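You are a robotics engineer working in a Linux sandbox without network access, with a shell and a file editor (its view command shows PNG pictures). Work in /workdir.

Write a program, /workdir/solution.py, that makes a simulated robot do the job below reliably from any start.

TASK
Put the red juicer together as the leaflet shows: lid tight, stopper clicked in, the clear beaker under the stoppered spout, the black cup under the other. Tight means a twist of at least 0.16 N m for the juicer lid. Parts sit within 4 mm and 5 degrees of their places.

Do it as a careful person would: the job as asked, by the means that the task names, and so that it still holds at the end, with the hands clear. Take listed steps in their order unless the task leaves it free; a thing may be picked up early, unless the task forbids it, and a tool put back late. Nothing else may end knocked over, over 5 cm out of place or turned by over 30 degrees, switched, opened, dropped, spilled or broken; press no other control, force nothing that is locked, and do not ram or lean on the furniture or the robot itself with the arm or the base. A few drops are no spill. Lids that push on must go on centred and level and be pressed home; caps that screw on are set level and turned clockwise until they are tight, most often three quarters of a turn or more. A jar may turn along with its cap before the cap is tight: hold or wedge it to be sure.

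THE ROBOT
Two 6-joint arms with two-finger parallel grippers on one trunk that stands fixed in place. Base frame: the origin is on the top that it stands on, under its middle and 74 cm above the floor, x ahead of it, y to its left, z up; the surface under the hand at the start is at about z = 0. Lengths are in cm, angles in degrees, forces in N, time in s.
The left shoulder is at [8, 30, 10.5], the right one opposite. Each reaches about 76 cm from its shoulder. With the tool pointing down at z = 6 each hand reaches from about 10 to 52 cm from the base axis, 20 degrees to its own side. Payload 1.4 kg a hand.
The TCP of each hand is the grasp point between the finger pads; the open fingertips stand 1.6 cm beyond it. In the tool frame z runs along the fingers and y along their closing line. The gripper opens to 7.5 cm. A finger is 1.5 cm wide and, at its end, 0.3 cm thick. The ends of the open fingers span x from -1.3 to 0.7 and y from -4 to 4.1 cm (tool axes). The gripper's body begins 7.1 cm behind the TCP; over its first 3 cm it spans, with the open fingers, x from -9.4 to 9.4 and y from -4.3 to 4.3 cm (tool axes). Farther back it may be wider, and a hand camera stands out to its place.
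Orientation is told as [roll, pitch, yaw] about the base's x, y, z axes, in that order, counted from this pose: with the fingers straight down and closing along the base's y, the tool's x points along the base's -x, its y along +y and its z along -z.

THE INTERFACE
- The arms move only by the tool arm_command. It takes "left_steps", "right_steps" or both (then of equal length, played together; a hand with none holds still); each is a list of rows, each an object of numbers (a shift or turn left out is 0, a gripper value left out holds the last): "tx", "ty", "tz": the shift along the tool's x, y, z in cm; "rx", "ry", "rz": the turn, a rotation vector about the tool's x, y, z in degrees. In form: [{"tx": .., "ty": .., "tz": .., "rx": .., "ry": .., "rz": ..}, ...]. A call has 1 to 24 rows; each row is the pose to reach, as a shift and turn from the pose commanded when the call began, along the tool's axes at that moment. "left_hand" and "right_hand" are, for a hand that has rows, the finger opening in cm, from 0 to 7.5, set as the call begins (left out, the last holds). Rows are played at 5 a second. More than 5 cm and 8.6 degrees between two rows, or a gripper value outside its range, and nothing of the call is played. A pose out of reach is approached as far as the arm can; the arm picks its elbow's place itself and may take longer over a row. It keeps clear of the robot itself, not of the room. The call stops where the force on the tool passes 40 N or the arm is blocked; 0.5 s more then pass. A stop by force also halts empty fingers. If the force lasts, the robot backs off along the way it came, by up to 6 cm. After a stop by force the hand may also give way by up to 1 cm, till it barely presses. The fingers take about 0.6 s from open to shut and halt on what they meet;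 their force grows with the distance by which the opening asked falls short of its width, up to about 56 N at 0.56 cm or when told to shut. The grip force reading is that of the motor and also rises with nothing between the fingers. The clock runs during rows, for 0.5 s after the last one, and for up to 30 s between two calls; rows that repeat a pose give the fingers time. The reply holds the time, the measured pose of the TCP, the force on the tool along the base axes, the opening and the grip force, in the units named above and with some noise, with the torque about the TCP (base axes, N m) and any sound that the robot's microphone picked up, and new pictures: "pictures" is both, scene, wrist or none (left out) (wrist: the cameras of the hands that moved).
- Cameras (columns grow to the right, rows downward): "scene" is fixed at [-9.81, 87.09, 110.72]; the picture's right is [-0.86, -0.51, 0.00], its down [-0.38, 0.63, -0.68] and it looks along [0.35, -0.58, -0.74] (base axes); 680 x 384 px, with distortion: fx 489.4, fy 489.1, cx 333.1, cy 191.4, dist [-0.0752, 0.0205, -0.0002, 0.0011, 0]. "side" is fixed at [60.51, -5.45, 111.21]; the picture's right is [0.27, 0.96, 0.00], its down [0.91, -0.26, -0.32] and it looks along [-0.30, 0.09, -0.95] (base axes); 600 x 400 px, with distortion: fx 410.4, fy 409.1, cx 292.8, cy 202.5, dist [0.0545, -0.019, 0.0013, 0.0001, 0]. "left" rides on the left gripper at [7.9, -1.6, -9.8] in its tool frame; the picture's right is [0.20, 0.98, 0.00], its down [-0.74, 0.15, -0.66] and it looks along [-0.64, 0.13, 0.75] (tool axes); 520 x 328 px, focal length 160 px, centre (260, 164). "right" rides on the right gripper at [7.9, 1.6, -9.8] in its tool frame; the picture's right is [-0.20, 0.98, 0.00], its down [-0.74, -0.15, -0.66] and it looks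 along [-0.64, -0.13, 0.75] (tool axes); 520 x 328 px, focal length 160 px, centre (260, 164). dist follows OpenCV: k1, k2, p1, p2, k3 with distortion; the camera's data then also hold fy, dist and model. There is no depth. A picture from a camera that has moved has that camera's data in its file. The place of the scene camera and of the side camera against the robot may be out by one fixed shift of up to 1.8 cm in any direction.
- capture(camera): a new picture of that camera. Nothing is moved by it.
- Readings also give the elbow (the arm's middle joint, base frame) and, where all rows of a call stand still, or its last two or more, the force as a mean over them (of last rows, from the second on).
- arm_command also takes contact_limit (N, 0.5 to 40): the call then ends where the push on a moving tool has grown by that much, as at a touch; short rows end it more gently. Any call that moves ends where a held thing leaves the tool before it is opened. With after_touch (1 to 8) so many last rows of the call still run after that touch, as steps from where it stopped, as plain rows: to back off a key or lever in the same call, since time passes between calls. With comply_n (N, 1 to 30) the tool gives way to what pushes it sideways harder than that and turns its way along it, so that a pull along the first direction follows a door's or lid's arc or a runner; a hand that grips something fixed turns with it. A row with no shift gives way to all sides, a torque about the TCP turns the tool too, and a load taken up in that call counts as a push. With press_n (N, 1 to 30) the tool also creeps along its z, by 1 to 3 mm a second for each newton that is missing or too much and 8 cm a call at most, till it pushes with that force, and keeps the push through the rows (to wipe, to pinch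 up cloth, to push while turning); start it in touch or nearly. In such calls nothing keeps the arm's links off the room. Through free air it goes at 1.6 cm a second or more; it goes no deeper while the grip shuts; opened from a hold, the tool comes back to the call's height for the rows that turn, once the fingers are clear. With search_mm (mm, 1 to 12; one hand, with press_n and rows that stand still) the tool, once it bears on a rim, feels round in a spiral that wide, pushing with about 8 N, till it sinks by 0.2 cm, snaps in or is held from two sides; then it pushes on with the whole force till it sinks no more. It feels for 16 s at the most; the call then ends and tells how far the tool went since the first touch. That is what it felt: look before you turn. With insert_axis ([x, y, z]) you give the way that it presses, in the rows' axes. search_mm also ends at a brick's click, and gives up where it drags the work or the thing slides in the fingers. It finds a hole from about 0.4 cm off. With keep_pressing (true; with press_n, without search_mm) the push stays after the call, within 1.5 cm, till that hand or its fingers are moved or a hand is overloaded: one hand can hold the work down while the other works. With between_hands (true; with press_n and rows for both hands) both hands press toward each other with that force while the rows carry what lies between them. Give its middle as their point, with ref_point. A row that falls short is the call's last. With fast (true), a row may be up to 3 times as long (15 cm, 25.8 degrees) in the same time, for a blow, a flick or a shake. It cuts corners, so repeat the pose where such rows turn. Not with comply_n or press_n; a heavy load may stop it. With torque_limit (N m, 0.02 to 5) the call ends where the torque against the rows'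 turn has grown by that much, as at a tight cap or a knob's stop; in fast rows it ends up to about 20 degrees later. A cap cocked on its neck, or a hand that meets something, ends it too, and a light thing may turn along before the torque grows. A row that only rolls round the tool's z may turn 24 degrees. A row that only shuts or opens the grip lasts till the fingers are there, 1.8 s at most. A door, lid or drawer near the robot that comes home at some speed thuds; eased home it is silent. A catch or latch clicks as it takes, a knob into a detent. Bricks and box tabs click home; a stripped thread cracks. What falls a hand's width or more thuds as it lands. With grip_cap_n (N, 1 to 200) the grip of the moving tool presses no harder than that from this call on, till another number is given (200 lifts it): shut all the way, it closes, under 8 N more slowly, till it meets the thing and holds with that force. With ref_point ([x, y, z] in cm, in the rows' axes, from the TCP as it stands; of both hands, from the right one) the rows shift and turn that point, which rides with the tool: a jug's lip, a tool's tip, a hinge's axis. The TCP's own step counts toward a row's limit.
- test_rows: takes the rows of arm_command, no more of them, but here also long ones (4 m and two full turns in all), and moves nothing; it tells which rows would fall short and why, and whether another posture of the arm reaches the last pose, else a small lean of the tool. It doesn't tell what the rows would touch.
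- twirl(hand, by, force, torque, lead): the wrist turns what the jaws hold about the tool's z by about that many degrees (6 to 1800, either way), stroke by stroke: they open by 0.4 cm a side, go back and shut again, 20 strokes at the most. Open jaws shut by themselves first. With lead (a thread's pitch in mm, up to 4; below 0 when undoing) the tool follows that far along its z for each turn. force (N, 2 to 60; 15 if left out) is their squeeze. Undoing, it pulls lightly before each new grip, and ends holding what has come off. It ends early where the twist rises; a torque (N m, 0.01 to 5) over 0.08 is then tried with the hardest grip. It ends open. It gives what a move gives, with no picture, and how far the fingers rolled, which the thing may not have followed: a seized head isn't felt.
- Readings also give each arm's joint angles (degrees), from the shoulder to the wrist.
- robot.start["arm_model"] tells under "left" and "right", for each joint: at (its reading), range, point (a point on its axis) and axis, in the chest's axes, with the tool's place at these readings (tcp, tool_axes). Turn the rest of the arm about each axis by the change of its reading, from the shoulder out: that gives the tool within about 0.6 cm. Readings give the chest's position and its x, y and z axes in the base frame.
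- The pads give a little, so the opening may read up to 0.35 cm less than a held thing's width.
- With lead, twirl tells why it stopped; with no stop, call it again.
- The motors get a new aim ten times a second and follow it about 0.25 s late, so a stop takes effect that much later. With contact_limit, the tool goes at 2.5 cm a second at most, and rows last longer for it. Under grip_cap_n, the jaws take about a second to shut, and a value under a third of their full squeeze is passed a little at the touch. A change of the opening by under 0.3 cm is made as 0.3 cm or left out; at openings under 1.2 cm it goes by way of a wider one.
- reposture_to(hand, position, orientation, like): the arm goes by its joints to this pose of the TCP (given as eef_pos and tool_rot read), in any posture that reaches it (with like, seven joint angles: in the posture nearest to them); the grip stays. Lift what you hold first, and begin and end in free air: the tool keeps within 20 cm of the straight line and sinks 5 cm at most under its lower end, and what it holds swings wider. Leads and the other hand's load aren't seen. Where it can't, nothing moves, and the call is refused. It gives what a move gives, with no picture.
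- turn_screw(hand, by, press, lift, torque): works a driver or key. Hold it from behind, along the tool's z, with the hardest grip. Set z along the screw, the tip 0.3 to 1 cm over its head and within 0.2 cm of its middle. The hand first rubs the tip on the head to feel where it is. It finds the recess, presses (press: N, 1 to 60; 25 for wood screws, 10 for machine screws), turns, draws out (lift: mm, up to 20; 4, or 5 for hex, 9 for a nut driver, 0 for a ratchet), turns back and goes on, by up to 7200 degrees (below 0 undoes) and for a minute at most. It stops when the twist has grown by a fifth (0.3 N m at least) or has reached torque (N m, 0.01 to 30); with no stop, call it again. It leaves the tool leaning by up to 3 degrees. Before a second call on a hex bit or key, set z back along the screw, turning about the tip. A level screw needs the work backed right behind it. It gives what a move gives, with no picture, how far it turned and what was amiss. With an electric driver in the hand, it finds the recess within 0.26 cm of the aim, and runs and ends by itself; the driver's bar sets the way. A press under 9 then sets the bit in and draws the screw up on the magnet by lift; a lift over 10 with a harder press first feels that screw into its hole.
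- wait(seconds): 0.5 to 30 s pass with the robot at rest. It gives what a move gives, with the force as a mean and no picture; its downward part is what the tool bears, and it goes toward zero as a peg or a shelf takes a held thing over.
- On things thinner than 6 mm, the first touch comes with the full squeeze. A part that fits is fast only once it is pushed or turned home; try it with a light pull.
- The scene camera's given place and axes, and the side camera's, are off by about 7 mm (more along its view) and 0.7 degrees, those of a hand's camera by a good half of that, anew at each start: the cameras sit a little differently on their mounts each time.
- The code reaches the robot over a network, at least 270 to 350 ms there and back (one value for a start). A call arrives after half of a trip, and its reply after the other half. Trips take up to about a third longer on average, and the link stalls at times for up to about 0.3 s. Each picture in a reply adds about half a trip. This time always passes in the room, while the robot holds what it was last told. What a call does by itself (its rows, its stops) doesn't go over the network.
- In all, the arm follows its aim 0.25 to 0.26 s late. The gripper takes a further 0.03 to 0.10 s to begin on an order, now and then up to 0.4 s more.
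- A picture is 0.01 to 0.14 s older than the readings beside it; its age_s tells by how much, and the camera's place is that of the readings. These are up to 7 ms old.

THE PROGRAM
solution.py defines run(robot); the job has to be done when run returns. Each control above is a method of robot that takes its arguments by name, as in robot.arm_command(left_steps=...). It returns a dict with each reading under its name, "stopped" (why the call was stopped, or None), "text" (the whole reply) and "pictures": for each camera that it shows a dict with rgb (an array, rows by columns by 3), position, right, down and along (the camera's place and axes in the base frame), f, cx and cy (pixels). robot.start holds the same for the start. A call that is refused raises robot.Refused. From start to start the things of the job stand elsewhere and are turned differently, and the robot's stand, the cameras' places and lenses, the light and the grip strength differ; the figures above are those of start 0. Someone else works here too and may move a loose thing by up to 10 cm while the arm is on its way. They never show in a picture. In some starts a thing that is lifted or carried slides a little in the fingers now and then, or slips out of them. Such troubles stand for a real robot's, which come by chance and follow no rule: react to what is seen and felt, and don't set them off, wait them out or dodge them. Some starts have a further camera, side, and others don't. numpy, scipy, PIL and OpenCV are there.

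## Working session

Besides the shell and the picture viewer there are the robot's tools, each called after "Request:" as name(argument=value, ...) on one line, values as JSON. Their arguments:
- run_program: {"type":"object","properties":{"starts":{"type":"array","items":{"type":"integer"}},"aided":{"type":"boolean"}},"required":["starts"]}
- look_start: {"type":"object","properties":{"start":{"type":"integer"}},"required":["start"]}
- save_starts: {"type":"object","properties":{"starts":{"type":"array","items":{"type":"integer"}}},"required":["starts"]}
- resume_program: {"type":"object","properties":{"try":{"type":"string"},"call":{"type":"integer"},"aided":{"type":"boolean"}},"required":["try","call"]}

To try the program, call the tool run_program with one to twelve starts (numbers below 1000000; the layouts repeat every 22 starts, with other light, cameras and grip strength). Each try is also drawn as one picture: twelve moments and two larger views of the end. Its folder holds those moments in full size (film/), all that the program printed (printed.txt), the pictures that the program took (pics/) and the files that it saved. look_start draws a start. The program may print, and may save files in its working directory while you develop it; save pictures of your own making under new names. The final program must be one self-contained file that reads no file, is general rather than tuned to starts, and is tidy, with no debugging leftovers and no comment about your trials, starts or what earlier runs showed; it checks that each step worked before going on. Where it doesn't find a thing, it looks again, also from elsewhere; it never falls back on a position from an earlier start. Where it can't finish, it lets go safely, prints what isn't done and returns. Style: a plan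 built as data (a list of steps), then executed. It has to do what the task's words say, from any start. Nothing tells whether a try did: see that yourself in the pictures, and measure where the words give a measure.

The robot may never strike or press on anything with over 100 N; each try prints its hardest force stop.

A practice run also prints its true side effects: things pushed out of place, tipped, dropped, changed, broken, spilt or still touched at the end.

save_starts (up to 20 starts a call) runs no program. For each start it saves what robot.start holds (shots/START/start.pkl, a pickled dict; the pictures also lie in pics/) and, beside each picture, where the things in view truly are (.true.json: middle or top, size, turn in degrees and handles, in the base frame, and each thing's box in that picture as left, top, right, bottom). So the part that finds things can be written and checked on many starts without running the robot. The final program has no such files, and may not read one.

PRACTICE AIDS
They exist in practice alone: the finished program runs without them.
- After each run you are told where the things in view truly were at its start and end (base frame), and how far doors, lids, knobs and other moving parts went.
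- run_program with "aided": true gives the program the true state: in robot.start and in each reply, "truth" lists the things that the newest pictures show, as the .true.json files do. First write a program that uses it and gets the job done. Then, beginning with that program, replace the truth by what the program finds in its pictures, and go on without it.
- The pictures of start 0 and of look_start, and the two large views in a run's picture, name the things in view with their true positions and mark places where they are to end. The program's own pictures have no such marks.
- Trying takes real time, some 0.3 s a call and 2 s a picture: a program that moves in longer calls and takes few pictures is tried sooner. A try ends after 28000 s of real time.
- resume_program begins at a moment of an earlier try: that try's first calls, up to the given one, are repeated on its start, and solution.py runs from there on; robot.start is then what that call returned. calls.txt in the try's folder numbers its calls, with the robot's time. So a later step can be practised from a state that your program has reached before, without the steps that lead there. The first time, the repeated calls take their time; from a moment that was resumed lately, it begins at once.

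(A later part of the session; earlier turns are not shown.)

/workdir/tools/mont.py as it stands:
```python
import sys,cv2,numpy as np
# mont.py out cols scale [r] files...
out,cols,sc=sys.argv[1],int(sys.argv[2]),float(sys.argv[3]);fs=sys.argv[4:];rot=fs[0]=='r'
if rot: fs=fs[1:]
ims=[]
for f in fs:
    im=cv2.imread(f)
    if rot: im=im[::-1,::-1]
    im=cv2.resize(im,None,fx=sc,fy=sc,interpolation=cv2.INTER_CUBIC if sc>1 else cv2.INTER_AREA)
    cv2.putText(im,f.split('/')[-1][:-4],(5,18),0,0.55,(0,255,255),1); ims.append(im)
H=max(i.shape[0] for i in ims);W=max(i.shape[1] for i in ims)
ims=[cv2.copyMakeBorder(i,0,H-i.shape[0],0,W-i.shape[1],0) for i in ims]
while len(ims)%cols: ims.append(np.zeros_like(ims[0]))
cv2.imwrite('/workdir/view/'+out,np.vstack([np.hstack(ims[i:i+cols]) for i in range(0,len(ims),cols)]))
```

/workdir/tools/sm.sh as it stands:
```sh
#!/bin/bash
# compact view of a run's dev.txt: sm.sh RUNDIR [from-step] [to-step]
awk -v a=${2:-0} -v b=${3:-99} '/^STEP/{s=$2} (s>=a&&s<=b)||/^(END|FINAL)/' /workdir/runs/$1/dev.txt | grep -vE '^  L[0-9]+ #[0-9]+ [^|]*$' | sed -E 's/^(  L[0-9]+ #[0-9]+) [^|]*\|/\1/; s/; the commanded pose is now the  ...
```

Request:
run_program(starts=[0,2,4,5,7,8,10,13], aided=true)

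```text
start 0: the program ran to its end; ended at 285 s after 121 calls; force stops 0; side effects: none; picture: runs/022_start0/film.png
truly, at the start (base frame, cm): juicer base middle [49.1, -4.4, 9.0], turned -102.0 degrees; juicer drum middle [42.3, 27.1, 3.8], turned -81.0 degrees; wiper frame middle [21.8, 31.4, 2.5], turned -93.0 degrees; juicer strainer middle [45.9, 9.5, 3.2], turned 85.0 degrees; auger middle [10.8, 0.5, 3.7], turned -179.0 degrees; hopper middle [21.3, -35.5, 2.6], turned 32.0 degrees; pusher middle [34.9, -2.7, 4.5], turned 76.0 degrees; juice beaker middle [25.5, 9.4, 5.3], turned 44.0 degrees; pulp cup middle [47.8, -39.8, 5.3], turned -130.0 degrees; juicer lid middle [52.0, -22.8, 3.8], turned 178.0 degrees; spout stopper middle [32.1, -26.6, 1.3], turned 60.0 degrees; leaflet middle [61.9, 29.0, 13.3], turned -90.0 degrees; beet shot bottle middle [37.0, -51.5, 4.1], turned -121.0 degrees; berry shot bottle middle [45.5, -52.0, 4.1], turned -80.0 degrees; carrot shot bottle middle [28.5, -51.0, 4.1], turned -84.0 degrees; melon shot bottle middle [43.0, -59.2, 4.1], turned -113.0 degrees
truly, at the end (base frame, cm): juicer base middle [42.6, -0.9, 9.0], turned 110.0 degrees; juicer drum middle [42.3, 27.1, 3.8], turned -81.0 degrees; wiper frame middle [21.8, 31.4, 2.5], turned -93.0 degrees; juicer strainer middle [22.8, -18.4, 3.2], turned 43.0 degrees; auger middle [10.8, 0.5, 3.7], turned -179.0 degrees; hopper middle [21.3, -35.5, 2.6], turned 32.0 degrees; pusher middle [36.2, -18.0, 4.5], turned 145.0 degrees; juice beaker middle [25.5, 9.4, 5.3], turned 44.0 degrees; pulp cup middle [47.8, -39.8, 5.3], turned -130.0 degrees; juicer lid middle [52.0, -22.8, 3.8], turned 178.0 degrees; spout stopper middle [32.1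, -26.6, 1.3], turned 60.0 degrees; orange slice middle [25.2, 67.9, 1.7], turned -90.0 degrees; pineapple ring middle [33.6, 67.9, 1.7], turned 111.0 degrees; kiwi slice middle [16.8, 67.9, 1.7], turned 178.0 degrees; pineapple ring middle [8.4, 67.9, 1.7], turned 44.0 degrees; pineapple ring middle [25.2, 76.3, 1.7], turned -23.0 degrees
GAVE UP at 2 set the drum on the base

start 2: the program ran to its end; ended at 974 s after 492 calls; force stops 0; side effects: none; picture: runs/022_start2/film.png
truly, at the start (base frame, cm): juicer base middle [51.7, 10.5, 9.0], turned 10.0 degrees; juicer drum middle [41.2, 42.6, 3.8], turned -72.0 degrees; wiper frame middle [15.6, 47.4, 2.5], turned 171.0 degrees; juicer strainer middle [20.6, 30.8, 3.2], turned 7.0 degrees; auger middle [22.8, -4.1, 3.7], turned -102.0 degrees; hopper middle [20.6, -20.1, 2.6], turned 48.0 degrees; pusher middle [38.9, 10.5, 4.5], turned -114.0 degrees; juice beaker middle [14.4, 7.2, 5.3], turned 25.0 degrees; pulp cup middle [47.5, -25.7, 5.3], turned 155.0 degrees; juicer lid middle [43.7, -8.9, 3.8], turned -78.0 degrees; spout stopper middle [31.1, 17.1, 1.3], turned -9.0 degrees; beet shot bottle middle [37.0, -36.5, 4.1], turned -121.0 degrees; berry shot bottle middle [45.5, -37.0, 4.1], turned -80.0 degrees; carrot shot bottle middle [28.5, -36.0, 4.1], turned -84.0 degrees; melon shot bottle middle [43.0, -44.2, 4.1], turned -113.0 degrees; coconut shot bottle middle [34.0, -44.0, 4.1], turned -117.0 degrees
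truly, at the end (base frame, cm): juicer base middle [51.7, 10.5, 9.0], turned 10.0 degrees; juicer drum middle [51.6, 10.1, 16.3], turned 11.0 degrees; wiper frame middle [52.0, 9.1, 15.6], turned 11.0 degrees; juicer strainer middle [52.0, 9.1, 16.3], turned -64.0 degrees; auger middle [52.0, 9.1, 16.8], turned -50.0 degrees; hopper middle [52.1, 9.1, 26.9], turned 98.0 degrees; pusher middle [52.1, 9.0, 25.8], turned -133.0 degrees; juice beaker middle [40.9, 7.6, 5.3], turned 18.0 degrees; pulp cup middle [28.2, 13.9, 5.3], turned 102.0 degrees; juicer lid middle [52.0, 9.1, 22.5], turned 45.0 degrees; spout stopper middle [43.0, 7.4, 16.2], turned 82.0 degrees; kale shot bottle middle [26.0, -52.0, 4.1], turned -88.0 degrees; ginger shot bottle middle [26.0, -43.5, 4.1], turned -125.0 degrees; coconut shot bottle middle [34.0, -44.0, 4.1], turned -117.0 degrees; carrot shot bottle middle [28.5, -36.0, 4.1], turned -84.0 degrees; beet shot bottle middle [37.0, -36.5, 4.1], turned -121.0 degrees
GAVE UP at 12 stand the cup under the other spout

start 4: the program ran to its end; ended at 891 s after 469 calls; force stops 0; side effects: none; picture: runs/022_start4/film.png
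truly, at the start (base frame, cm): juicer base middle [50.0, -1.0, 9.0], turned 176.0 degrees; juicer drum middle [40.6, 24.7, 3.8], turned -94.0 degrees; wiper frame middle [22.3, 38.7, 2.5], turned 115.0 degrees; juicer strainer middle [30.5, 6.3, 3.2], turned -63.0 degrees; auger middle [28.8, -8.1, 3.7], turned 76.0 degrees; hopper middle [24.4, -24.6, 2.6], turned -83.0 degrees; pusher middle [11.1, -0.1, 4.5], turned -7.0 degrees; juice beaker middle [20.9, 21.2, 5.3], turned 115.0 degrees; pulp cup middle [36.6, -37.5, 5.3], turned -178.0 degrees; juicer lid middle [51.6, -22.2, 3.8], turned -40.0 degrees; spout stopper middle [16.9, -2.1, 1.3], turned -95.0 degrees; beet shot bottle middle [37.0, -46.5, 4.1], turned -121.0 degrees; berry shot bottle middle [45.5, -47.0, 4.1], turned -80.0 degrees; carrot shot bottle middle [28.5, -46.0, 4.1], turned -84.0 degrees; leaflet middle [61.9, 34.0, 13.3], turned -90.0 degrees; melon shot bottle middle [43.0, -54.2, 4.1], turned -113.0 degrees
truly, at the end (base frame, cm): juicer base middle [49.4, 2.0, 9.0], turned 103.0 degrees; juicer drum middle [49.8, 1.9, 16.3], turned 103.0 degrees; wiper frame middle [50.9, 2.3, 15.6], turned 103.0 degrees; juicer strainer middle [50.9, 2.3, 16.3], turned -84.0 degrees; auger middle [50.7, 2.3, 16.8], turned 103.0 degrees; hopper middle [50.8, 2.4, 26.9], turned -7.0 degrees; pusher middle [50.8, 2.3, 25.8], turned 87.0 degrees; juice beaker middle [46.2, -10.9, 3.3], turned 130.0 degrees; pulp cup middle [36.6, -37.5, 5.3], turned -178.0 degrees; juicer lid middle [50.8, 2.4, 22.5], turned 29.0 degrees; spout stopper middle [52.9, -6.6, 16.2], turned -143.0 degrees; orange slice middle [25.2, 72.9, 1.7], turned -90.0 degrees; pineapple ring middle [33.6, 72.9, 1.7], turned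 111.0 degrees; kiwi slice middle [16.8, 72.9, 1.7], turned 178.0 degrees; pineapple ring middle [8.4, 72.9, 1.7], turned 44.0 degrees; pineapple ring middle [25.2, 81.3, 1.7], turned -23.0 degrees
GAVE UP at 11 stand the beaker under the stoppered spout

start 5: the program ran to its end; ended at 866 s after 458 calls; force stops 0; side effects: none; picture: runs/022_start5/film.png
truly, at the start (base frame, cm): juicer base middle [49.1, -15.8, 9.0], turned -88.0 degrees; juicer drum middle [41.6, 16.7, 3.8], turned -86.0 degrees; wiper frame middle [15.0, 9.9, 2.5], turned 73.0 degrees; juicer strainer middle [19.2, -10.1, 3.2], turned -77.0 degrees; auger middle [16.5, -22.2, 3.7], turned 165.0 degrees; hopper middle [20.3, -41.2, 2.6], turned -177.0 degrees; pusher middle [26.7, -30.6, 4.5], turned 63.0 degrees; juice beaker middle [32.1, -14.0, 5.3], turned 95.0 degrees; pulp cup middle [45.5, -53.5, 5.3], turned -74.0 degrees; juicer lid middle [44.7, -37.7, 3.8], turned 147.0 degrees; spout stopper middle [31.8, -6.2, 1.3], turned -62.0 degrees; ginger shot bottle middle [26.0, -68.5, 4.1], turned -125.0 degrees; carrot shot bottle middle [28.5, -61.0, 4.1], turned -84.0 degrees; kale shot bottle middle [26.0, -77.0, 4.1], turned -88.0 degrees; coconut shot bottle middle [34.0, -69.0, 4.1], turned -117.0 degrees; beet shot bottle middle [37.0, -61.5, 4.1], turned -121.0 degrees
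truly, at the end (base frame, cm): juicer base middle [49.1, -16.0, 9.0], turned -79.0 degrees; juicer drum middle [48.8, -15.8, 16.3], turned -79.0 degrees; wiper frame middle [47.9, -16.3, 15.6], turned -76.0 degrees; juicer strainer middle [47.8, -16.3, 16.3], turned -67.0 degrees; auger middle [47.6, -16.3, 16.8], turned -139.0 degrees; hopper middle [47.8, -16.2, 26.9], turned 172.0 degrees; pusher middle [47.9, -16.2, 25.8], turned 127.0 degrees; juice beaker middle [45.6, -5.8, 5.3], turned 90.0 degrees; pulp cup middle [49.8, -26.9, 5.3], turned 47.0 degrees; juicer lid middle [47.8, -16.3, 22.5], turned -133.0 degrees; spout stopper middle [46.1, -7.2, 16.2], turned -21.0 degrees; orange slice middle [25.2, 57.9, 1.7], turned -90.0 degrees; carrot shot bottle middle [28.5, -61.0, 4.1], turned -84.0 degrees; pineapple ring middle [33.6, 57.9, 1.7], turned 111.0 degrees; kiwi slice middle [16.8, 57.9, 1.7], turned 178.0 degrees; beet shot bottle middle [37.0, -61.5, 4.1], turned -121.0 degrees
done

start 7: the program ran to its end; ended at 866 s after 471 calls; force stops 0; side effects: none; picture: runs/022_start7/film.png
truly, at the start (base frame, cm): juicer base middle [41.2, 28.5, 9.0], turned -98.0 degrees; juicer drum middle [39.0, 70.8, 3.8], turned 89.0 degrees; wiper frame middle [12.5, 64.1, 2.5], turned -22.0 degrees; juicer strainer middle [36.7, 42.1, 3.2], turned -177.0 degrees; auger middle [13.2, 51.0, 3.7], turned 91.0 degrees; hopper middle [26.6, 2.7, 2.6], turned -1.0 degrees; pusher middle [27.3, 38.5, 4.5], turned -28.0 degrees; juice beaker middle [23.0, 28.7, 5.3], turned -14.0 degrees; pulp cup middle [9.1, 16.2, 5.3], turned 63.0 degrees; juicer lid middle [42.9, 6.0, 3.8], turned -91.0 degrees; spout stopper middle [20.6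, 41.8, 1.3], turned -46.0 degrees; melon shot bottle middle [43.0, -24.2, 4.1], turned -113.0 degrees; coconut shot bottle middle [34.0, -24.0, 4.1], turned -117.0 degrees; beet shot bottle middle [37.0, -16.5, 4.1], turned -121.0 degrees; berry shot bottle middle [45.5, -17.0, 4.1], turned -80.0 degrees; kale shot bottle middle [26.0, -32.0, 4.1], turned -88.0 degrees
truly, at the end (base frame, cm): juicer base middle [41.2, 28.5, 9.0], turned -98.0 degrees; juicer drum middle [41.1, 28.8, 16.3], turned -99.0 degrees; wiper frame middle [40.0, 28.7, 15.6], turned -98.0 degrees; juicer strainer middle [40.0, 28.8, 16.3], turned -147.0 degrees; auger middle [39.8, 28.7, 16.8], turned -34.0 degrees; hopper middle [40.0, 28.6, 26.9], turned 100.0 degrees; pusher middle [40.1, 28.6, 25.8], turned -18.0 degrees; juice beaker middle [41.1, 39.5, 5.3], turned 12.0 degrees; pulp cup middle [38.2, 18.0, 5.3], turned -1.0 degrees; juicer lid middle [39.9, 28.7, 22.5], turned 38.0 degrees; spout stopper middle [41.3, 37.8, 16.2], turned -65.0 degrees; kale shot bottle middle [26.0, -32.0, 4.1], turned -88.0 degrees; week rack middle [41.0, -42.0, 1.5], turned -90.0 degrees; ginger shot bottle middle [26.0, -23.5, 4.1], turned -125.0 degrees; coconut shot bottle middle [34.0, -24.0, 4.1], turned -117.0 degrees; melon shot bottle middle [43.0, -24.2, 4.1], turned -113.0 degrees
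done

start 8: the program ran to its end; ended at 854 s after 457 calls; force stops 0; side effects: none; picture: runs/022_start8/film.png
truly, at the start (base frame, cm): juicer base middle [43.7, -6.1, 9.0], turned -95.0 degrees; juicer drum middle [42.5, 20.5, 3.8], turned -82.0 degrees; wiper frame middle [23.7, 28.0, 2.5], turned 114.0 degrees; juicer strainer middle [15.9, -6.3, 3.2], turned -140.0 degrees; auger middle [28.7, -4.9, 3.7], turned -14.0 degrees; hopper middle [23.2, -39.1, 2.6], turned 72.0 degrees; pusher middle [42.2, -19.3, 4.5], turned -129.0 degrees; juice beaker middle [24.7, 6.4, 5.3], turned -107.0 degrees; pulp cup middle [27.2, -17.2, 5.3], turned -90.0 degrees; juicer lid middle [55.6, -36.5, 3.8], turned -175.0 degrees; spout stopper middle [36.7, -27.0, 1.3], turned 33.0 degrees; leaflet middle [61.9, 24.0, 13.3], turned -90.0 degrees; beet shot bottle middle [37.0, -56.5, 4.1], turned -121.0 degrees; berry shot bottle middle [45.5, -57.0, 4.1], turned -80.0 degrees; carrot shot bottle middle [28.5, -56.0, 4.1], turned -84.0 degrees; pineapple ring middle [33.6, 62.9, 1.7], turned 111.0 degrees
truly, at the end (base frame, cm): juicer base middle [43.7, -6.1, 9.0], turned -96.0 degrees; juicer drum middle [43.4, -5.9, 16.3], turned -96.0 degrees; wiper frame middle [42.3, -6.1, 15.6], turned 86.0 degrees; juicer strainer middle [42.3, -6.1, 16.3], turned 141.0 degrees; auger middle [42.3, -6.0, 16.8], turned -36.0 degrees; hopper middle [42.3, -6.0, 26.9], turned 59.0 degrees; pusher middle [42.3, -6.0, 25.8], turned -146.0 degrees; juice beaker middle [43.2, 4.7, 5.3], turned -23.0 degrees; pulp cup middle [41.3, -16.9, 5.3], turned -83.0 degrees; juicer lid middle [42.3, -6.0, 22.5], turned -96.0 degrees; spout stopper middle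 [43.2, 3.1, 16.2], turned -63.0 degrees; carrot shot bottle middle [28.5, -56.0, 4.1], turned -84.0 degrees; ginger shot bottle middle [26.0, -63.5, 4.1], turned -125.0 degrees; beet shot bottle middle [37.0, -56.5, 4.1], turned -121.0 degrees; orange slice middle [25.2, 62.9, 1.7], turned -90.0 degrees; kiwi slice middle [16.8, 62.9, 1.7], turned 178.0 degrees
done

start 10: the program ran to its end; ended at 891 s after 471 calls; force stops 0; side effects: none; picture: runs/022_start10/film.png
truly, at the start (base frame, cm): juicer base middle [46.3, 12.0, 9.0], turned 59.0 degrees; juicer drum middle [43.1, 41.9, 3.8], turned -84.0 degrees; wiper frame middle [18.9, 46.2, 2.5], turned 148.0 degrees; juicer strainer middle [23.1, 15.1, 3.2], turned 150.0 degrees; auger middle [20.4, 2.0, 3.7], turned 2.0 degrees; hopper middle [26.4, -24.2, 2.6], turned 52.0 degrees; pusher middle [18.9, -7.4, 4.5], turned -81.0 degrees; juice beaker middle [11.5, 14.3, 5.3], turned 76.0 degrees; pulp cup middle [52.8, -20.2, 5.3], turned 17.0 degrees; juicer lid middle [43.2, -6.7, 3.8], turned 92.0 degrees; spout stopper middle [30.2, -2.8, 1.3], turned 21.0 degrees; beet shot bottle middle [37.0, -36.5, 4.1], turned -121.0 degrees; berry shot bottle middle [45.5, -37.0, 4.1], turned -80.0 degrees; carrot shot bottle middle [28.5, -36.0, 4.1], turned -84.0 degrees; melon shot bottle middle [43.0, -44.2, 4.1], turned -113.0 degrees; coconut shot bottle middle [34.0, -44.0, 4.1], turned -117.0 degrees
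truly, at the end (base frame, cm): juicer base middle [45.4, 13.7, 9.0], turned 33.0 degrees; juicer drum middle [45.5, 13.2, 16.3], turned 33.0 degrees; wiper frame middle [46.4, 12.4, 15.6], turned 33.0 degrees; juicer strainer middle [46.4, 12.4, 16.3], turned -138.0 degrees; auger middle [46.2, 12.5, 16.8], turned 92.0 degrees; hopper middle [46.2, 12.4, 26.9], turned 135.0 degrees; pusher middle [46.3, 12.4, 25.8], turned -50.0 degrees; juice beaker middle [37.0, 6.7, 5.3], turned 6.0 degrees; pulp cup middle [55.2, 18.4, 5.3], turned 3.0 degrees; juicer lid middle [46.3, 12.4, 22.5], turned 154.0 degrees; spout stopper middle [38.6, 7.4, 16.2], turned 74.0 degrees; kale shot bottle middle [26.0, -52.0, 4.1], turned -88.0 degrees; ginger shot bottle middle [26.0, -43.5, 4.1], turned -125.0 degrees; coconut shot bottle middle [34.0, -44.0, 4.1], turned -117.0 degrees; carrot shot bottle middle [28.5, -36.0, 4.1], turned -84.0 degrees; beet shot bottle middle [37.0, -36.5, 4.1], turned -121.0 degrees
done

start 13: the program ran to its end; ended at 704 s after 377 calls; force stops 0; side effects: none; picture: runs/022_start13/film.png
truly, at the start (base frame, cm): juicer base middle [47.0, 28.0, 9.0], turned -85.0 degrees; juicer drum middle [41.2, 65.7, 3.8], turned -81.0 degrees; wiper frame middle [23.6, 73.5, 2.5], turned 89.0 degrees; juicer strainer middle [18.5, 19.0, 3.2], turned -146.0 degrees; auger middle [14.6, 47.1, 3.7], turned 128.0 degrees; hopper middle [13.2, -3.5, 2.6], turned -168.0 degrees; pusher middle [18.5, 7.8, 4.5], turned 75.0 degrees; juice beaker middle [28.4, 48.0, 5.3], turned 7.0 degrees; pulp cup middle [39.0, -4.2, 5.3], turned -142.0 degrees; juicer lid middle [45.6, 11.6, 3.8], turned -101.0 degrees; spout stopper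 middle [27.4, 16.9, 1.3], turned 150.0 degrees; melon shot bottle middle [43.0, -24.2, 4.1], turned -113.0 degrees; coconut shot bottle middle [34.0, -24.0, 4.1], turned -117.0 degrees; beet shot bottle middle [37.0, -16.5, 4.1], turned -121.0 degrees; berry shot bottle middle [45.5, -17.0, 4.1], turned -80.0 degrees; week rack middle [41.0, -42.0, 1.5], turned -90.0 degrees
truly, at the end (base frame, cm): juicer base middle [47.0, 28.0, 9.0], turned -85.0 degrees; juicer drum middle [46.7, 28.3, 16.3], turned -87.0 degrees; wiper frame middle [45.7, 27.9, 15.6], turned 94.0 degrees; juicer strainer middle [45.7, 28.0, 16.3], turned -165.0 degrees; auger middle [45.6, 27.9, 16.8], turned -23.0 degrees; hopper middle [45.7, 28.0, 26.9], turned -25.0 degrees; pusher middle [45.7, 28.0, 25.8], turned 169.0 degrees; juice beaker middle [44.5, 38.7, 5.3], turned -9.0 degrees; pulp cup middle [46.5, 17.2, 5.3], turned -48.0 degrees; juicer lid middle [45.6, 28.0, 22.5], turned -69.0 degrees; spout stopper middle [45.1, 37.2, 16.2], turned 85.0 degrees; kale shot bottle middle [26.0, -32.0, 4.1], turned -88.0 degrees; week rack middle [41.0, -42.0, 1.5], turned -90.0 degrees; ginger shot bottle middle [26.0, -23.5, 4.1], turned -125.0 degrees; coconut shot bottle middle [34.0, -24.0, 4.1], turned -117.0 degrees; melon shot bottle middle [43.0, -24.2, 4.1], turned -113.0 degrees
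done
```

```bash
cd /workdir; for s in 0 2 4 5 7 8 10 13; do echo == $s; grep -E "^(Could|FINAL|END)|best_turn|placed|aside|nopath" runs/022_start$s/dev.txt | cut -c1-170; done
```

```text
== 0
  best_turn -150 base (47 -4) -102 cpu37
 aside #38 pusher
 aside #58 strainer
Could not set the drum on the base: no grip takes the drum to its place.
Could not set the drum on the base: no grip takes the drum to its place.
Could not set the drum on the base: no grip takes the drum to its place.
Could not set the drum on the base: no grip takes the drum to its place.
FINAL !!dru(26.4 -6.8 -12.5)y169 t0 !!wip(-7.7 -18.5 -0.6)y-12 t0 !!str(41.7 -25.3 -0.6)y0 t0 !!aug(21.1 -34.2 -0.6)y0 t0 !!lid(50.6 2.9 -6.5)y0 t0 !!hop(30.2 13.8 -5.5)y
END GAVE UP at 2 set the drum on the base call 121 sim270 real555 cpu63 MB340
== 2
  best_turn 0 base (52 9) 10 cpu21
  placed #355 bea true(-11.1 0.4 0.0) t0 err(0.3 -0.6 -0.0) t0
  nopath #392
Could not stand the cup under the other spout: the left hand has no free way.
  nopath #419
Could not stand the cup under the other spout: the left hand has no free way.
  nopath #446
Could not stand the cup under the other spout: the left hand has no free way.
  nopath #476
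Could not stand the cup under the other spout: the left hand has no free way.
FINAL dru0.09 wip0.04 str0.04 aug0.04 lid0.20 hop0.10 pus0.14 sto0.10 !!bea(-0.3 0.4 0.0)y0 t0 !!cup(-33.4 8.9 0.0)y0 t0
END GAVE UP at 12 stand the cup under the other spout call 492 sim972 real1725 cpu143 MB361
== 4
  best_turn -75 base (50 0) 176 cpu37
Could not set the hopper on: the left hand lost the hopper.
Could not stand the beaker under the stoppered spout: the beaker was not felt to bear on anything.
Could not let go: the beaker is not to be found standing on the table.
Could not stand the beaker under the stoppered spout: the beaker is not to be found standing on the table.
Could not stand the beaker under the stoppered spout: the beaker is not to be found standing on the table.
Could not stand the beaker under the stoppered spout: the beaker is not to be found standing on the table.
FINAL dru0.05 wip0.11 str0.11 aug0.13 lid0.20 hop0.00 pus0.10 sto0.05 !!bea(-1.0 7.4 -1.2)y0 t87 !!cup(-46.4 22.8 0.0)y0 t0
END GAVE UP at 11 stand the beaker under the stoppered spout call 469 sim887 real1574 cpu112 MB347
== 5
  best_turn 15 base (47 -16) -88 cpu27
  nopath #354
Could not click the stopper in: the left hand has no free way.
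  placed #423 bea true(-10.7 -0.1 0.0) t0 err(-0.0 0.2 -0.0) t0
  placed #453 cup true(10.8 0.0 0.0) t0 err(0.1 0.0 -0.0) t0
FINAL dru0.09 wip0.14 str0.07 aug0.19 lid0.21 hop0.10 pus0.14 sto0.10 bea0.13 cup0.05
END done call 458 sim863 real1606 cpu90 MB285
== 7
  best_turn 0 base (41 28) -98 cpu20
  placed #407 bea true(-10.5 0.3 0.0) t0 err(-0.1 0.1 0.0) t0
  placed #434 bea true(-10.9 -0.2 0.0) t0 err(0.0 0.3 0.0) t0
  placed #466 cup true(10.8 -0.1 0.0) t0 err(-0.1 0.2 -0.0) t0
FINAL dru0.21 wip0.05 str0.06 aug0.19 lid0.22 hop0.14 pus0.22 sto0.15 bea0.21 cup0.08
END done call 471 sim864 real1622 cpu78 MB321
== 8
  best_turn 0 base (42 -6) -95 cpu24
Could not set the drum on the base: the right hand lost the drum.
  placed #423 bea true(-10.7 -0.2 0.0) t0 err(-0.1 0.3 0.0) t0
  placed #452 cup true(11.0 0.2 0.0) t0 err(-0.0 -0.0 0.0) t0
FINAL dru0.07 wip0.09 str0.09 aug0.02 lid0.20 hop0.00 pus0.00 sto0.09 bea0.23 cup0.26
END done call 457 sim851 real1634 cpu89 MB339
== 10
  best_turn -30 base (49 11) 59 cpu28
Could not set the drum on the base: the drum has been moved.
  placed #406 bea true(-10.9 0.1 0.0) t0 err(0.1 -0.2 -0.0) t0
  placed #466 cup true(10.8 0.0 0.0) t0 err(0.0 0.1 0.0) t0
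FINAL dru0.14 wip0.11 str0.11 aug0.12 lid0.20 hop0.10 pus0.00 sto0.07 bea0.15 cup0.04
END done call 471 sim888 real1564 cpu102 MB289
== 13
  best_turn 0 base (45 28) -85 cpu20
  placed #331 bea true(-10.9 -0.1 0.0) t0 err(0.0 0.2 0.0) t0
Could not stand the cup under the other spout: the cup has been moved.
  placed #372 cup true(10.7 -0.0 0.0) t0 err(0.2 0.1 -0.0) t0
FINAL dru0.15 wip0.14 str0.08 aug0.12 lid0.20 hop0.10 pus0.10 sto0.07 bea0.15 cup0.09
END done call 377 sim701 real1268 cpu72 MB309
```

```bash
cd /workdir && tools/sm.sh 022_start4 8 8 | head -20; tools/sm.sh 022_start4 11 11 | head -24; tools/sm.sh 022_start0 1 1; tools/sm.sh 022_start8 2 2; tools/sm.sh 022_start2 11 11;  tools/sm.sh 022_start5 10 10
```

```text
STEP 8 fit hopper call 261 sim508 real986 cpu69
 transfer #263 hopper left tilt60 from (24 -25 -0) to lid
  squeeze #273 hopper 0.17
  L55 #276 hop true(-19.8 32.3 0.4) t6 err(-1.1 -0.8 2.2) t1
  STOP #277 stopped in row 5 (left hand): the held thing left the tool
Could not set the hopper on: the left hand lost the hopper.
 let_go #277
  locate #279 hopper
  find #283 hopper True (20.6 -24.5)
 transfer #285 hopper left tilt60 from (21 -25 -0) to lid
  squeeze #292 hopper 0.23
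  L63 #295 hop true(-18.7 34.6 2.7) t2 err(-0.9 -0.3 0.3) t2
  L64 #297 hop true(0.0 0.2 28.0) t3 err(0.1 -0.2 0.4) t2
  lower #302 h0.02 floor-1.2 off (0.01 0.06) F (-2 0 -1)
   = hop true(-0.1 0.0 24.3) t0 err(0.1 -0.2 0.0) t1
FINAL dru0.05 wip0.11 str0.11 aug0.13 lid0.20 hop0.00 pus0.10 sto0.05 !!bea(-1.0 7.4 -1.2)y0 t87 !!cup(-46.4 22.8 0.0)y0 t0
END GAVE UP at 11 stand the beaker under the stoppered spout call 469 sim887 real1574 cpu112 MB347
STEP 11 fit beaker call 376 sim705 real1301 cpu82
 transfer #378 beaker right tilt50 from (20 21 0) to base
  squeeze #390 beaker 0.6
  L88 #393 bea true(25.0 24.5 3.0) t3 err(0.0 0.4 0.3) t0
  escape #393 3
  escape #393 5
  L89 #396 bea true(-14.4 1.5 1.9) t4 err(0.6 -1.1 -0.9) t1
  lower #400 h0.62 floor-1.2 off (0.24 0.15) F (1 -0 -0)
  feel #402 5.0 [('the right tool went since the first touch', [0.4, 0.27, -0.12])]
  lower #403 h-1.27 floor-1.2 off (0.90 -0.11) F (0 1 4)
Could not stand the beaker under the stoppered spout: the beaker was not felt to bear on anything.
 let_go #403
  locate #405 beaker
  find #409 beaker False 
  find #413 beaker False 
  find #418 beaker False 
Could not let go: the beaker is not to be found standing on the table.
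 let_go #418
  find #420 beaker False 
 transfer #420 beaker right tilt55 from (53 -9 0) to base
  locate #423 beaker
  find #427 beaker False 
  find #431 beaker False 
  find #435 beaker False 
STEP 1 turn_base call 24 sim68 real133 cpu19
  best_turn -150 base (47 -4) -102 cpu37
  stroke #24 right tilt70 -103.125
  escape #24 11
  escape #24 8
  squeeze #33 base's post 2.2
  inspected #38 bas true(0.0 0.0 0.0) y0 t0 err(0.0 0.0 0.0) y0 t0
 aside #38 pusher
 transfer #38 pusher right tilt40 from (34 -3 0) to (36 -18)
  squeeze #44 pusher 2.45
  L6 #47 pus true(10.0 3.9 3.0) t1 err(0.1 -0.3 0.0) t1
  lower #54 h-0.01 floor-1.2 off (0.08 -0.04) F (-1 -0 5)
 aside #58 strainer
 transfer #58 strainer right tilt55 from (46 10 -0) to (22 -18)
  escape #58 1
  escape #58 10
  squeeze #68 strainer 0.3
  L10 #71 str true(3.0 -11.3 2.6) t8 err(0.4 0.1 0.4) t0
  escape #71 13
  escape #71 2
  lower #78 h0.45 floor-1.2 off (0.34 0.18) F (-1 -0 4)
  feel #80 5.0 [('the right tool went since the first touch', [-0.23, -0.56, 0.08])]
  lower #81 h0.27 floor-1.2 off (0.47 -0.17) F (-0 0 7)
  stroke #85 right tilt60 -52.27979626255933
  squeeze #91 base's post 3.0
  inspected #96 bas true(0.0 0.0 0.0) y0 t0 err(0.0 0.0 0.0) y0 t0
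  stroke #96 right tilt70 -6.833567775611186
  squeeze #106 base's post 3.0
  inspected #111 bas true(0.0 0.0 0.0) y0 t0 err(0.0 0.0 0.0) y0 t0
FINAL !!dru(26.4 -6.8 -12.5)y169 t0 !!wip(-7.7 -18.5 -0.6)y-12 t0 !!str(41.7 -25.3 -0.6)y0 t0 !!aug(21.1 -34.2 -0.6)y0 t0 !!lid(50.6 2.9 -6.5)y0 t0 !!
END GAVE UP at 2 set the drum on the base call 121 sim270 real555 cpu63 MB340
STEP 2 fit drum call 24 sim67 real107 cpu24
 transfer #26 drum right tilt60 from (41 21 0) to base
  squeeze #33 drum 0.46
  L5 #36 dru true(-25.3 -3.5 2.3) y16 t1 err(-0.1 0.1 0.3) y-0 t1
  escape #36 4
  escape #36 3
  STOP #37 stopped in row 6 (right hand): the held thing left the tool
Could not set the drum on the base: the right hand lost the drum.
 let_go #37
  locate #39 drum
  find #43 drum True (43.4 19.0)
 transfer #45 drum right tilt60 from (43 19 -0) to base
  squeeze #52 drum 0.44
  L13 #56 dru true(-24.2 -1.3 -0.2) y9 t2 err(0.1 -0.0 0.5) y0 t1
  L14 #58 dru true(0.1 -0.9 18.0) y0 t2 err(0.0 -0.1 0.4) y0 t2
  lower #69 h0.05 floor-1.2 off (0.09 0.04) F (-0 -2 1)
   = dru true(-0.1 0.1 12.5) y0 t0 err(0.0 -0.1 0.0) y-0 t0
FINAL dru0.07 wip0.09 str0.09 aug0.02 lid0.20 hop0.00 pus0.00 sto0.09 bea0.23 cup0.26
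END done call 457 sim851 real1634 cpu89 MB339
STEP 11 fit beaker call 325 sim632 real1204 cpu57
 transfer #327 beaker left tilt50 from (14 7 0) to base
  squeeze #338 beaker 0.55
  L70 #340 bea true(-37.6 4.6 2.2) t2 err(0.3 0.1 0.3) t1
  L71 #342 bea true(-14.5 -0.1 0.5) t3 err(0.2 -0.4 0.3) t3
  lower #346 h0.09 floor-1.2 off (0.38 -0.16) F (0 -0 2)
  L72 #349 bea true(-10.9 0.3 0.1) t1 err(0.2 -0.5 0.1) t0
   aim_again #351 h0.42
  placed #355 bea true(-11.1 0.4 0.0) t0 err(0.3 -0.6 -0.0) t0
   = bea true(-11.1 0.4 0.0) t0 err(0.3 -0.6 -0.0) t0
FINAL dru0.09 wip0.04 str0.04 aug0.04 lid0.20 hop0.10 pus0.14 sto0.10 !!bea(-0.3 0.4 0.0)y0 t0 !!cup(-33.4 8.9 0.0)y0 t0
END GAVE UP at 12 stand the cup under the other spout call 492 sim972 real1725 cpu143 MB361
STEP 10 click_stopper call 351 sim674 real1300 cpu68
 transfer #353 stopper left tilt50 from (30 -6 0) to drum
  escape #354 1
  escape #354 1
  nopath #354
Could not click the stopper in: the left hand has no free way.
 let_go #354
 transfer #358 stopper left tilt50 from (30 -6 0) to drum
  fingers #365 200.0 2.0
  squeeze #365 stopper 2.0
  L75 #368 sto true(-12.8 -13.8 3.1) t0 err(0.2 -0.1 -0.0) t0
  L76 #370 sto true(-9.3 0.1 18.0) t0 err(-0.0 -0.2 0.1) t1
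  lower #374 h0.93 floor-1.2 off (0.07 -0.00) F (-1 0 4)
  STOP #376 stopped in row 2 (left hand): it sank and bears again, or is held from two sides
  feel #376 5.0 [('stopped', 'stopped in row 2 (left hand): it sank and bears again, or is held from two sides'), ('the left tool went since the first
  lower #377 h0.09 floor-1.2 off (-0.01 0.01) F (-1 2 0)
  pinch #381 right dip11 heading80
  fingers #389 15 5.13
  NOTE #390 heard snap
  fingers #390 45 4.99
FINAL dru0.09 wip0.14 str0.07 aug0.19 lid0.21 hop0.10 pus0.14 sto0.10 bea0.13 cup0.05
END done call 458 sim863 real1606 cpu90 MB285
```

```bash
cd /workdir && cat tools/map.py; tools/py tools/map.py 022_start0:1 022_start0:2 022_start2:12 022_start4:11
```

```text
from harness import *
def cmap(c,out,xr=(0,75),yr=(-75,75),k=7,extra=()):
    im=np.full((int((xr[1]-xr[0])*k),int((yr[1]-yr[0])*k),3),255,np.uint8);P=lambda p:(int((yr[1]-p[1])*k),int((xr[1]-p[0])*k))
    D=c.clutter.data
    for p in D[np.argsort(D[:,2])]: cv2.circle(im,P(p),int(.7*k),(int(max(0,230-p[2]*14)),)*2+(255,),-1)
    for n,F in c.scene().items():
        for p in apply(F,PARTS[n].skin): cv2.circle(im,P(p),1,(200,80,0),-1)
        cv2.putText(im,n[:3],P(F[:3,3]),0,.45,(0,0,0))
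    for t in c.robot.truth.values():
        if t['name'] not in NAMES:
            for x in (-1,1):
                for y in (-1,1): cv2.circle(im,P(apply(standing(*t['centre'][:2],0,t['yaw']),(x*t['size'][0]/2,y*t['size'][1]/2,0))),2,(0,160,0),-1)
    for p in extra: cv2.circle(im,P(p),2,(255,0,255),-1)
    for s in (-30,0,30): cv2.circle(im,P((8 if s else 0,s)),5*k,(90,90,90),1)
    if out: cv2.imwrite('/workdir/view/'+out,im)
    return im
def ck(run,k): return pickle.load(open(glob.glob('/workdir/runs/%s/ck%d.pkl'%(run,k))[0],'rb'))
if __name__=='__main__':
    cv2.imwrite('/workdir/view/map.png',np.vstack([cmap(ck(a.split(':')[0],int(a.split(':')[1])),None,k=6) for a in sys.argv[1:]]))
```

View /workdir/view/map.png

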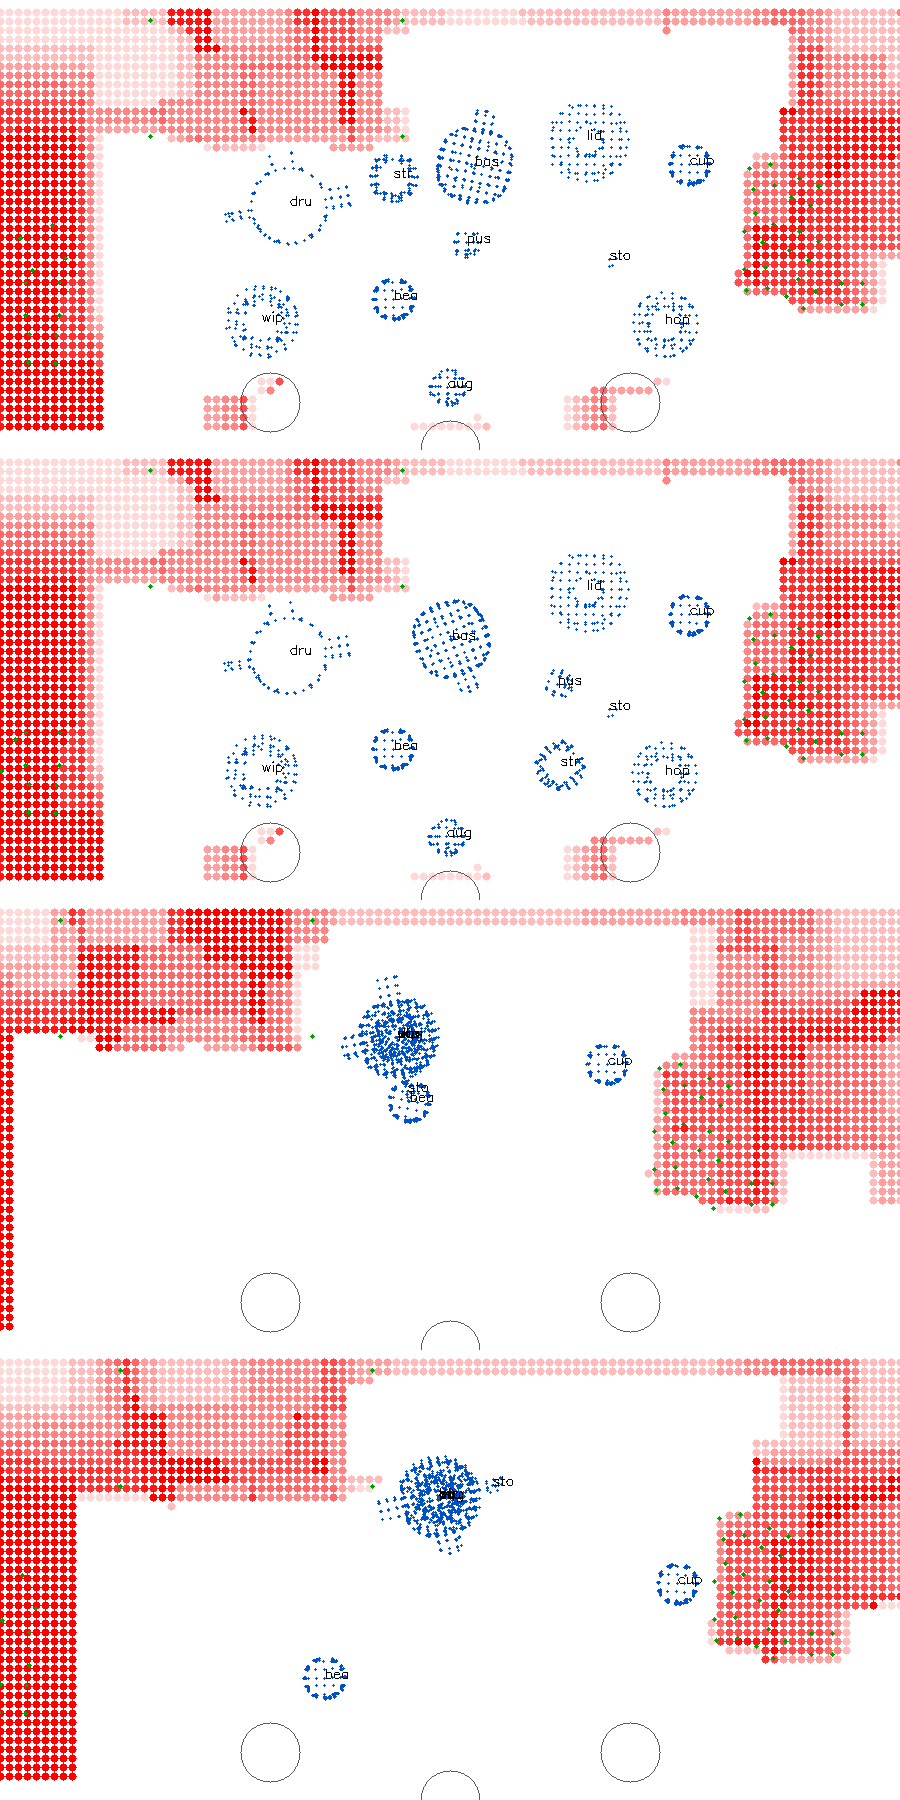

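```bash
cd /workdir && grep -E "^  L(8[6-9]|90) " runs/022_start4/dev.txt | cut -c1-140; grep -E "^  L7[0-3] " runs/022_start2/dev.txt | cut -c1-140; tools/py tools/mont.py a.png 2 0.9 runs/022_start4/ov_0{88,89}.jpg runs/022_start2/ov_0{72,73}.jpg
```

```text
  L86 #382 bea37 bas77 dru81 lid91 wip68 hop80 str25 pus33
  L87 #384 bas61 dru81 bea83 lid98 wip64 hop93 pus23
  L88 #393 bea33 bas79 dru92 lid92 wip66 hop92 str20 pus35 | bea true(25.0 24.5 3.0) t3 err(0.0 0.4 0.3) t0
  L89 #396 bas74 dru78 bea59 lid67 wip42 hop72 str58 pus53 sto48 | bea true(-14.4 1.5 1.9) t4 err(0.6 -1.1 -0.9) t1
  L90 #409 bas61 dru81 lid67 hop74 wip35 cup87 bea32 str50 sto94
  L70 #340 bea42 sto76 | bea true(-37.6 4.6 2.2) t2 err(0.3 0.1 0.3) t1
  L71 #342 bas69 bea71 dru70 lid78 wip45 str50 | bea true(-14.5 -0.1 0.5) t3 err(0.2 -0.4 0.3) t3
  L72 #349 bas69 dru65 bea81 lid83 wip41 | bea true(-10.9 0.3 0.1) t1 err(0.2 -0.5 0.1) t0
  L73 #355 bas87 dru79 lid92 bea63 wip37 hop92 str15 pus26 aug30 sto66
```

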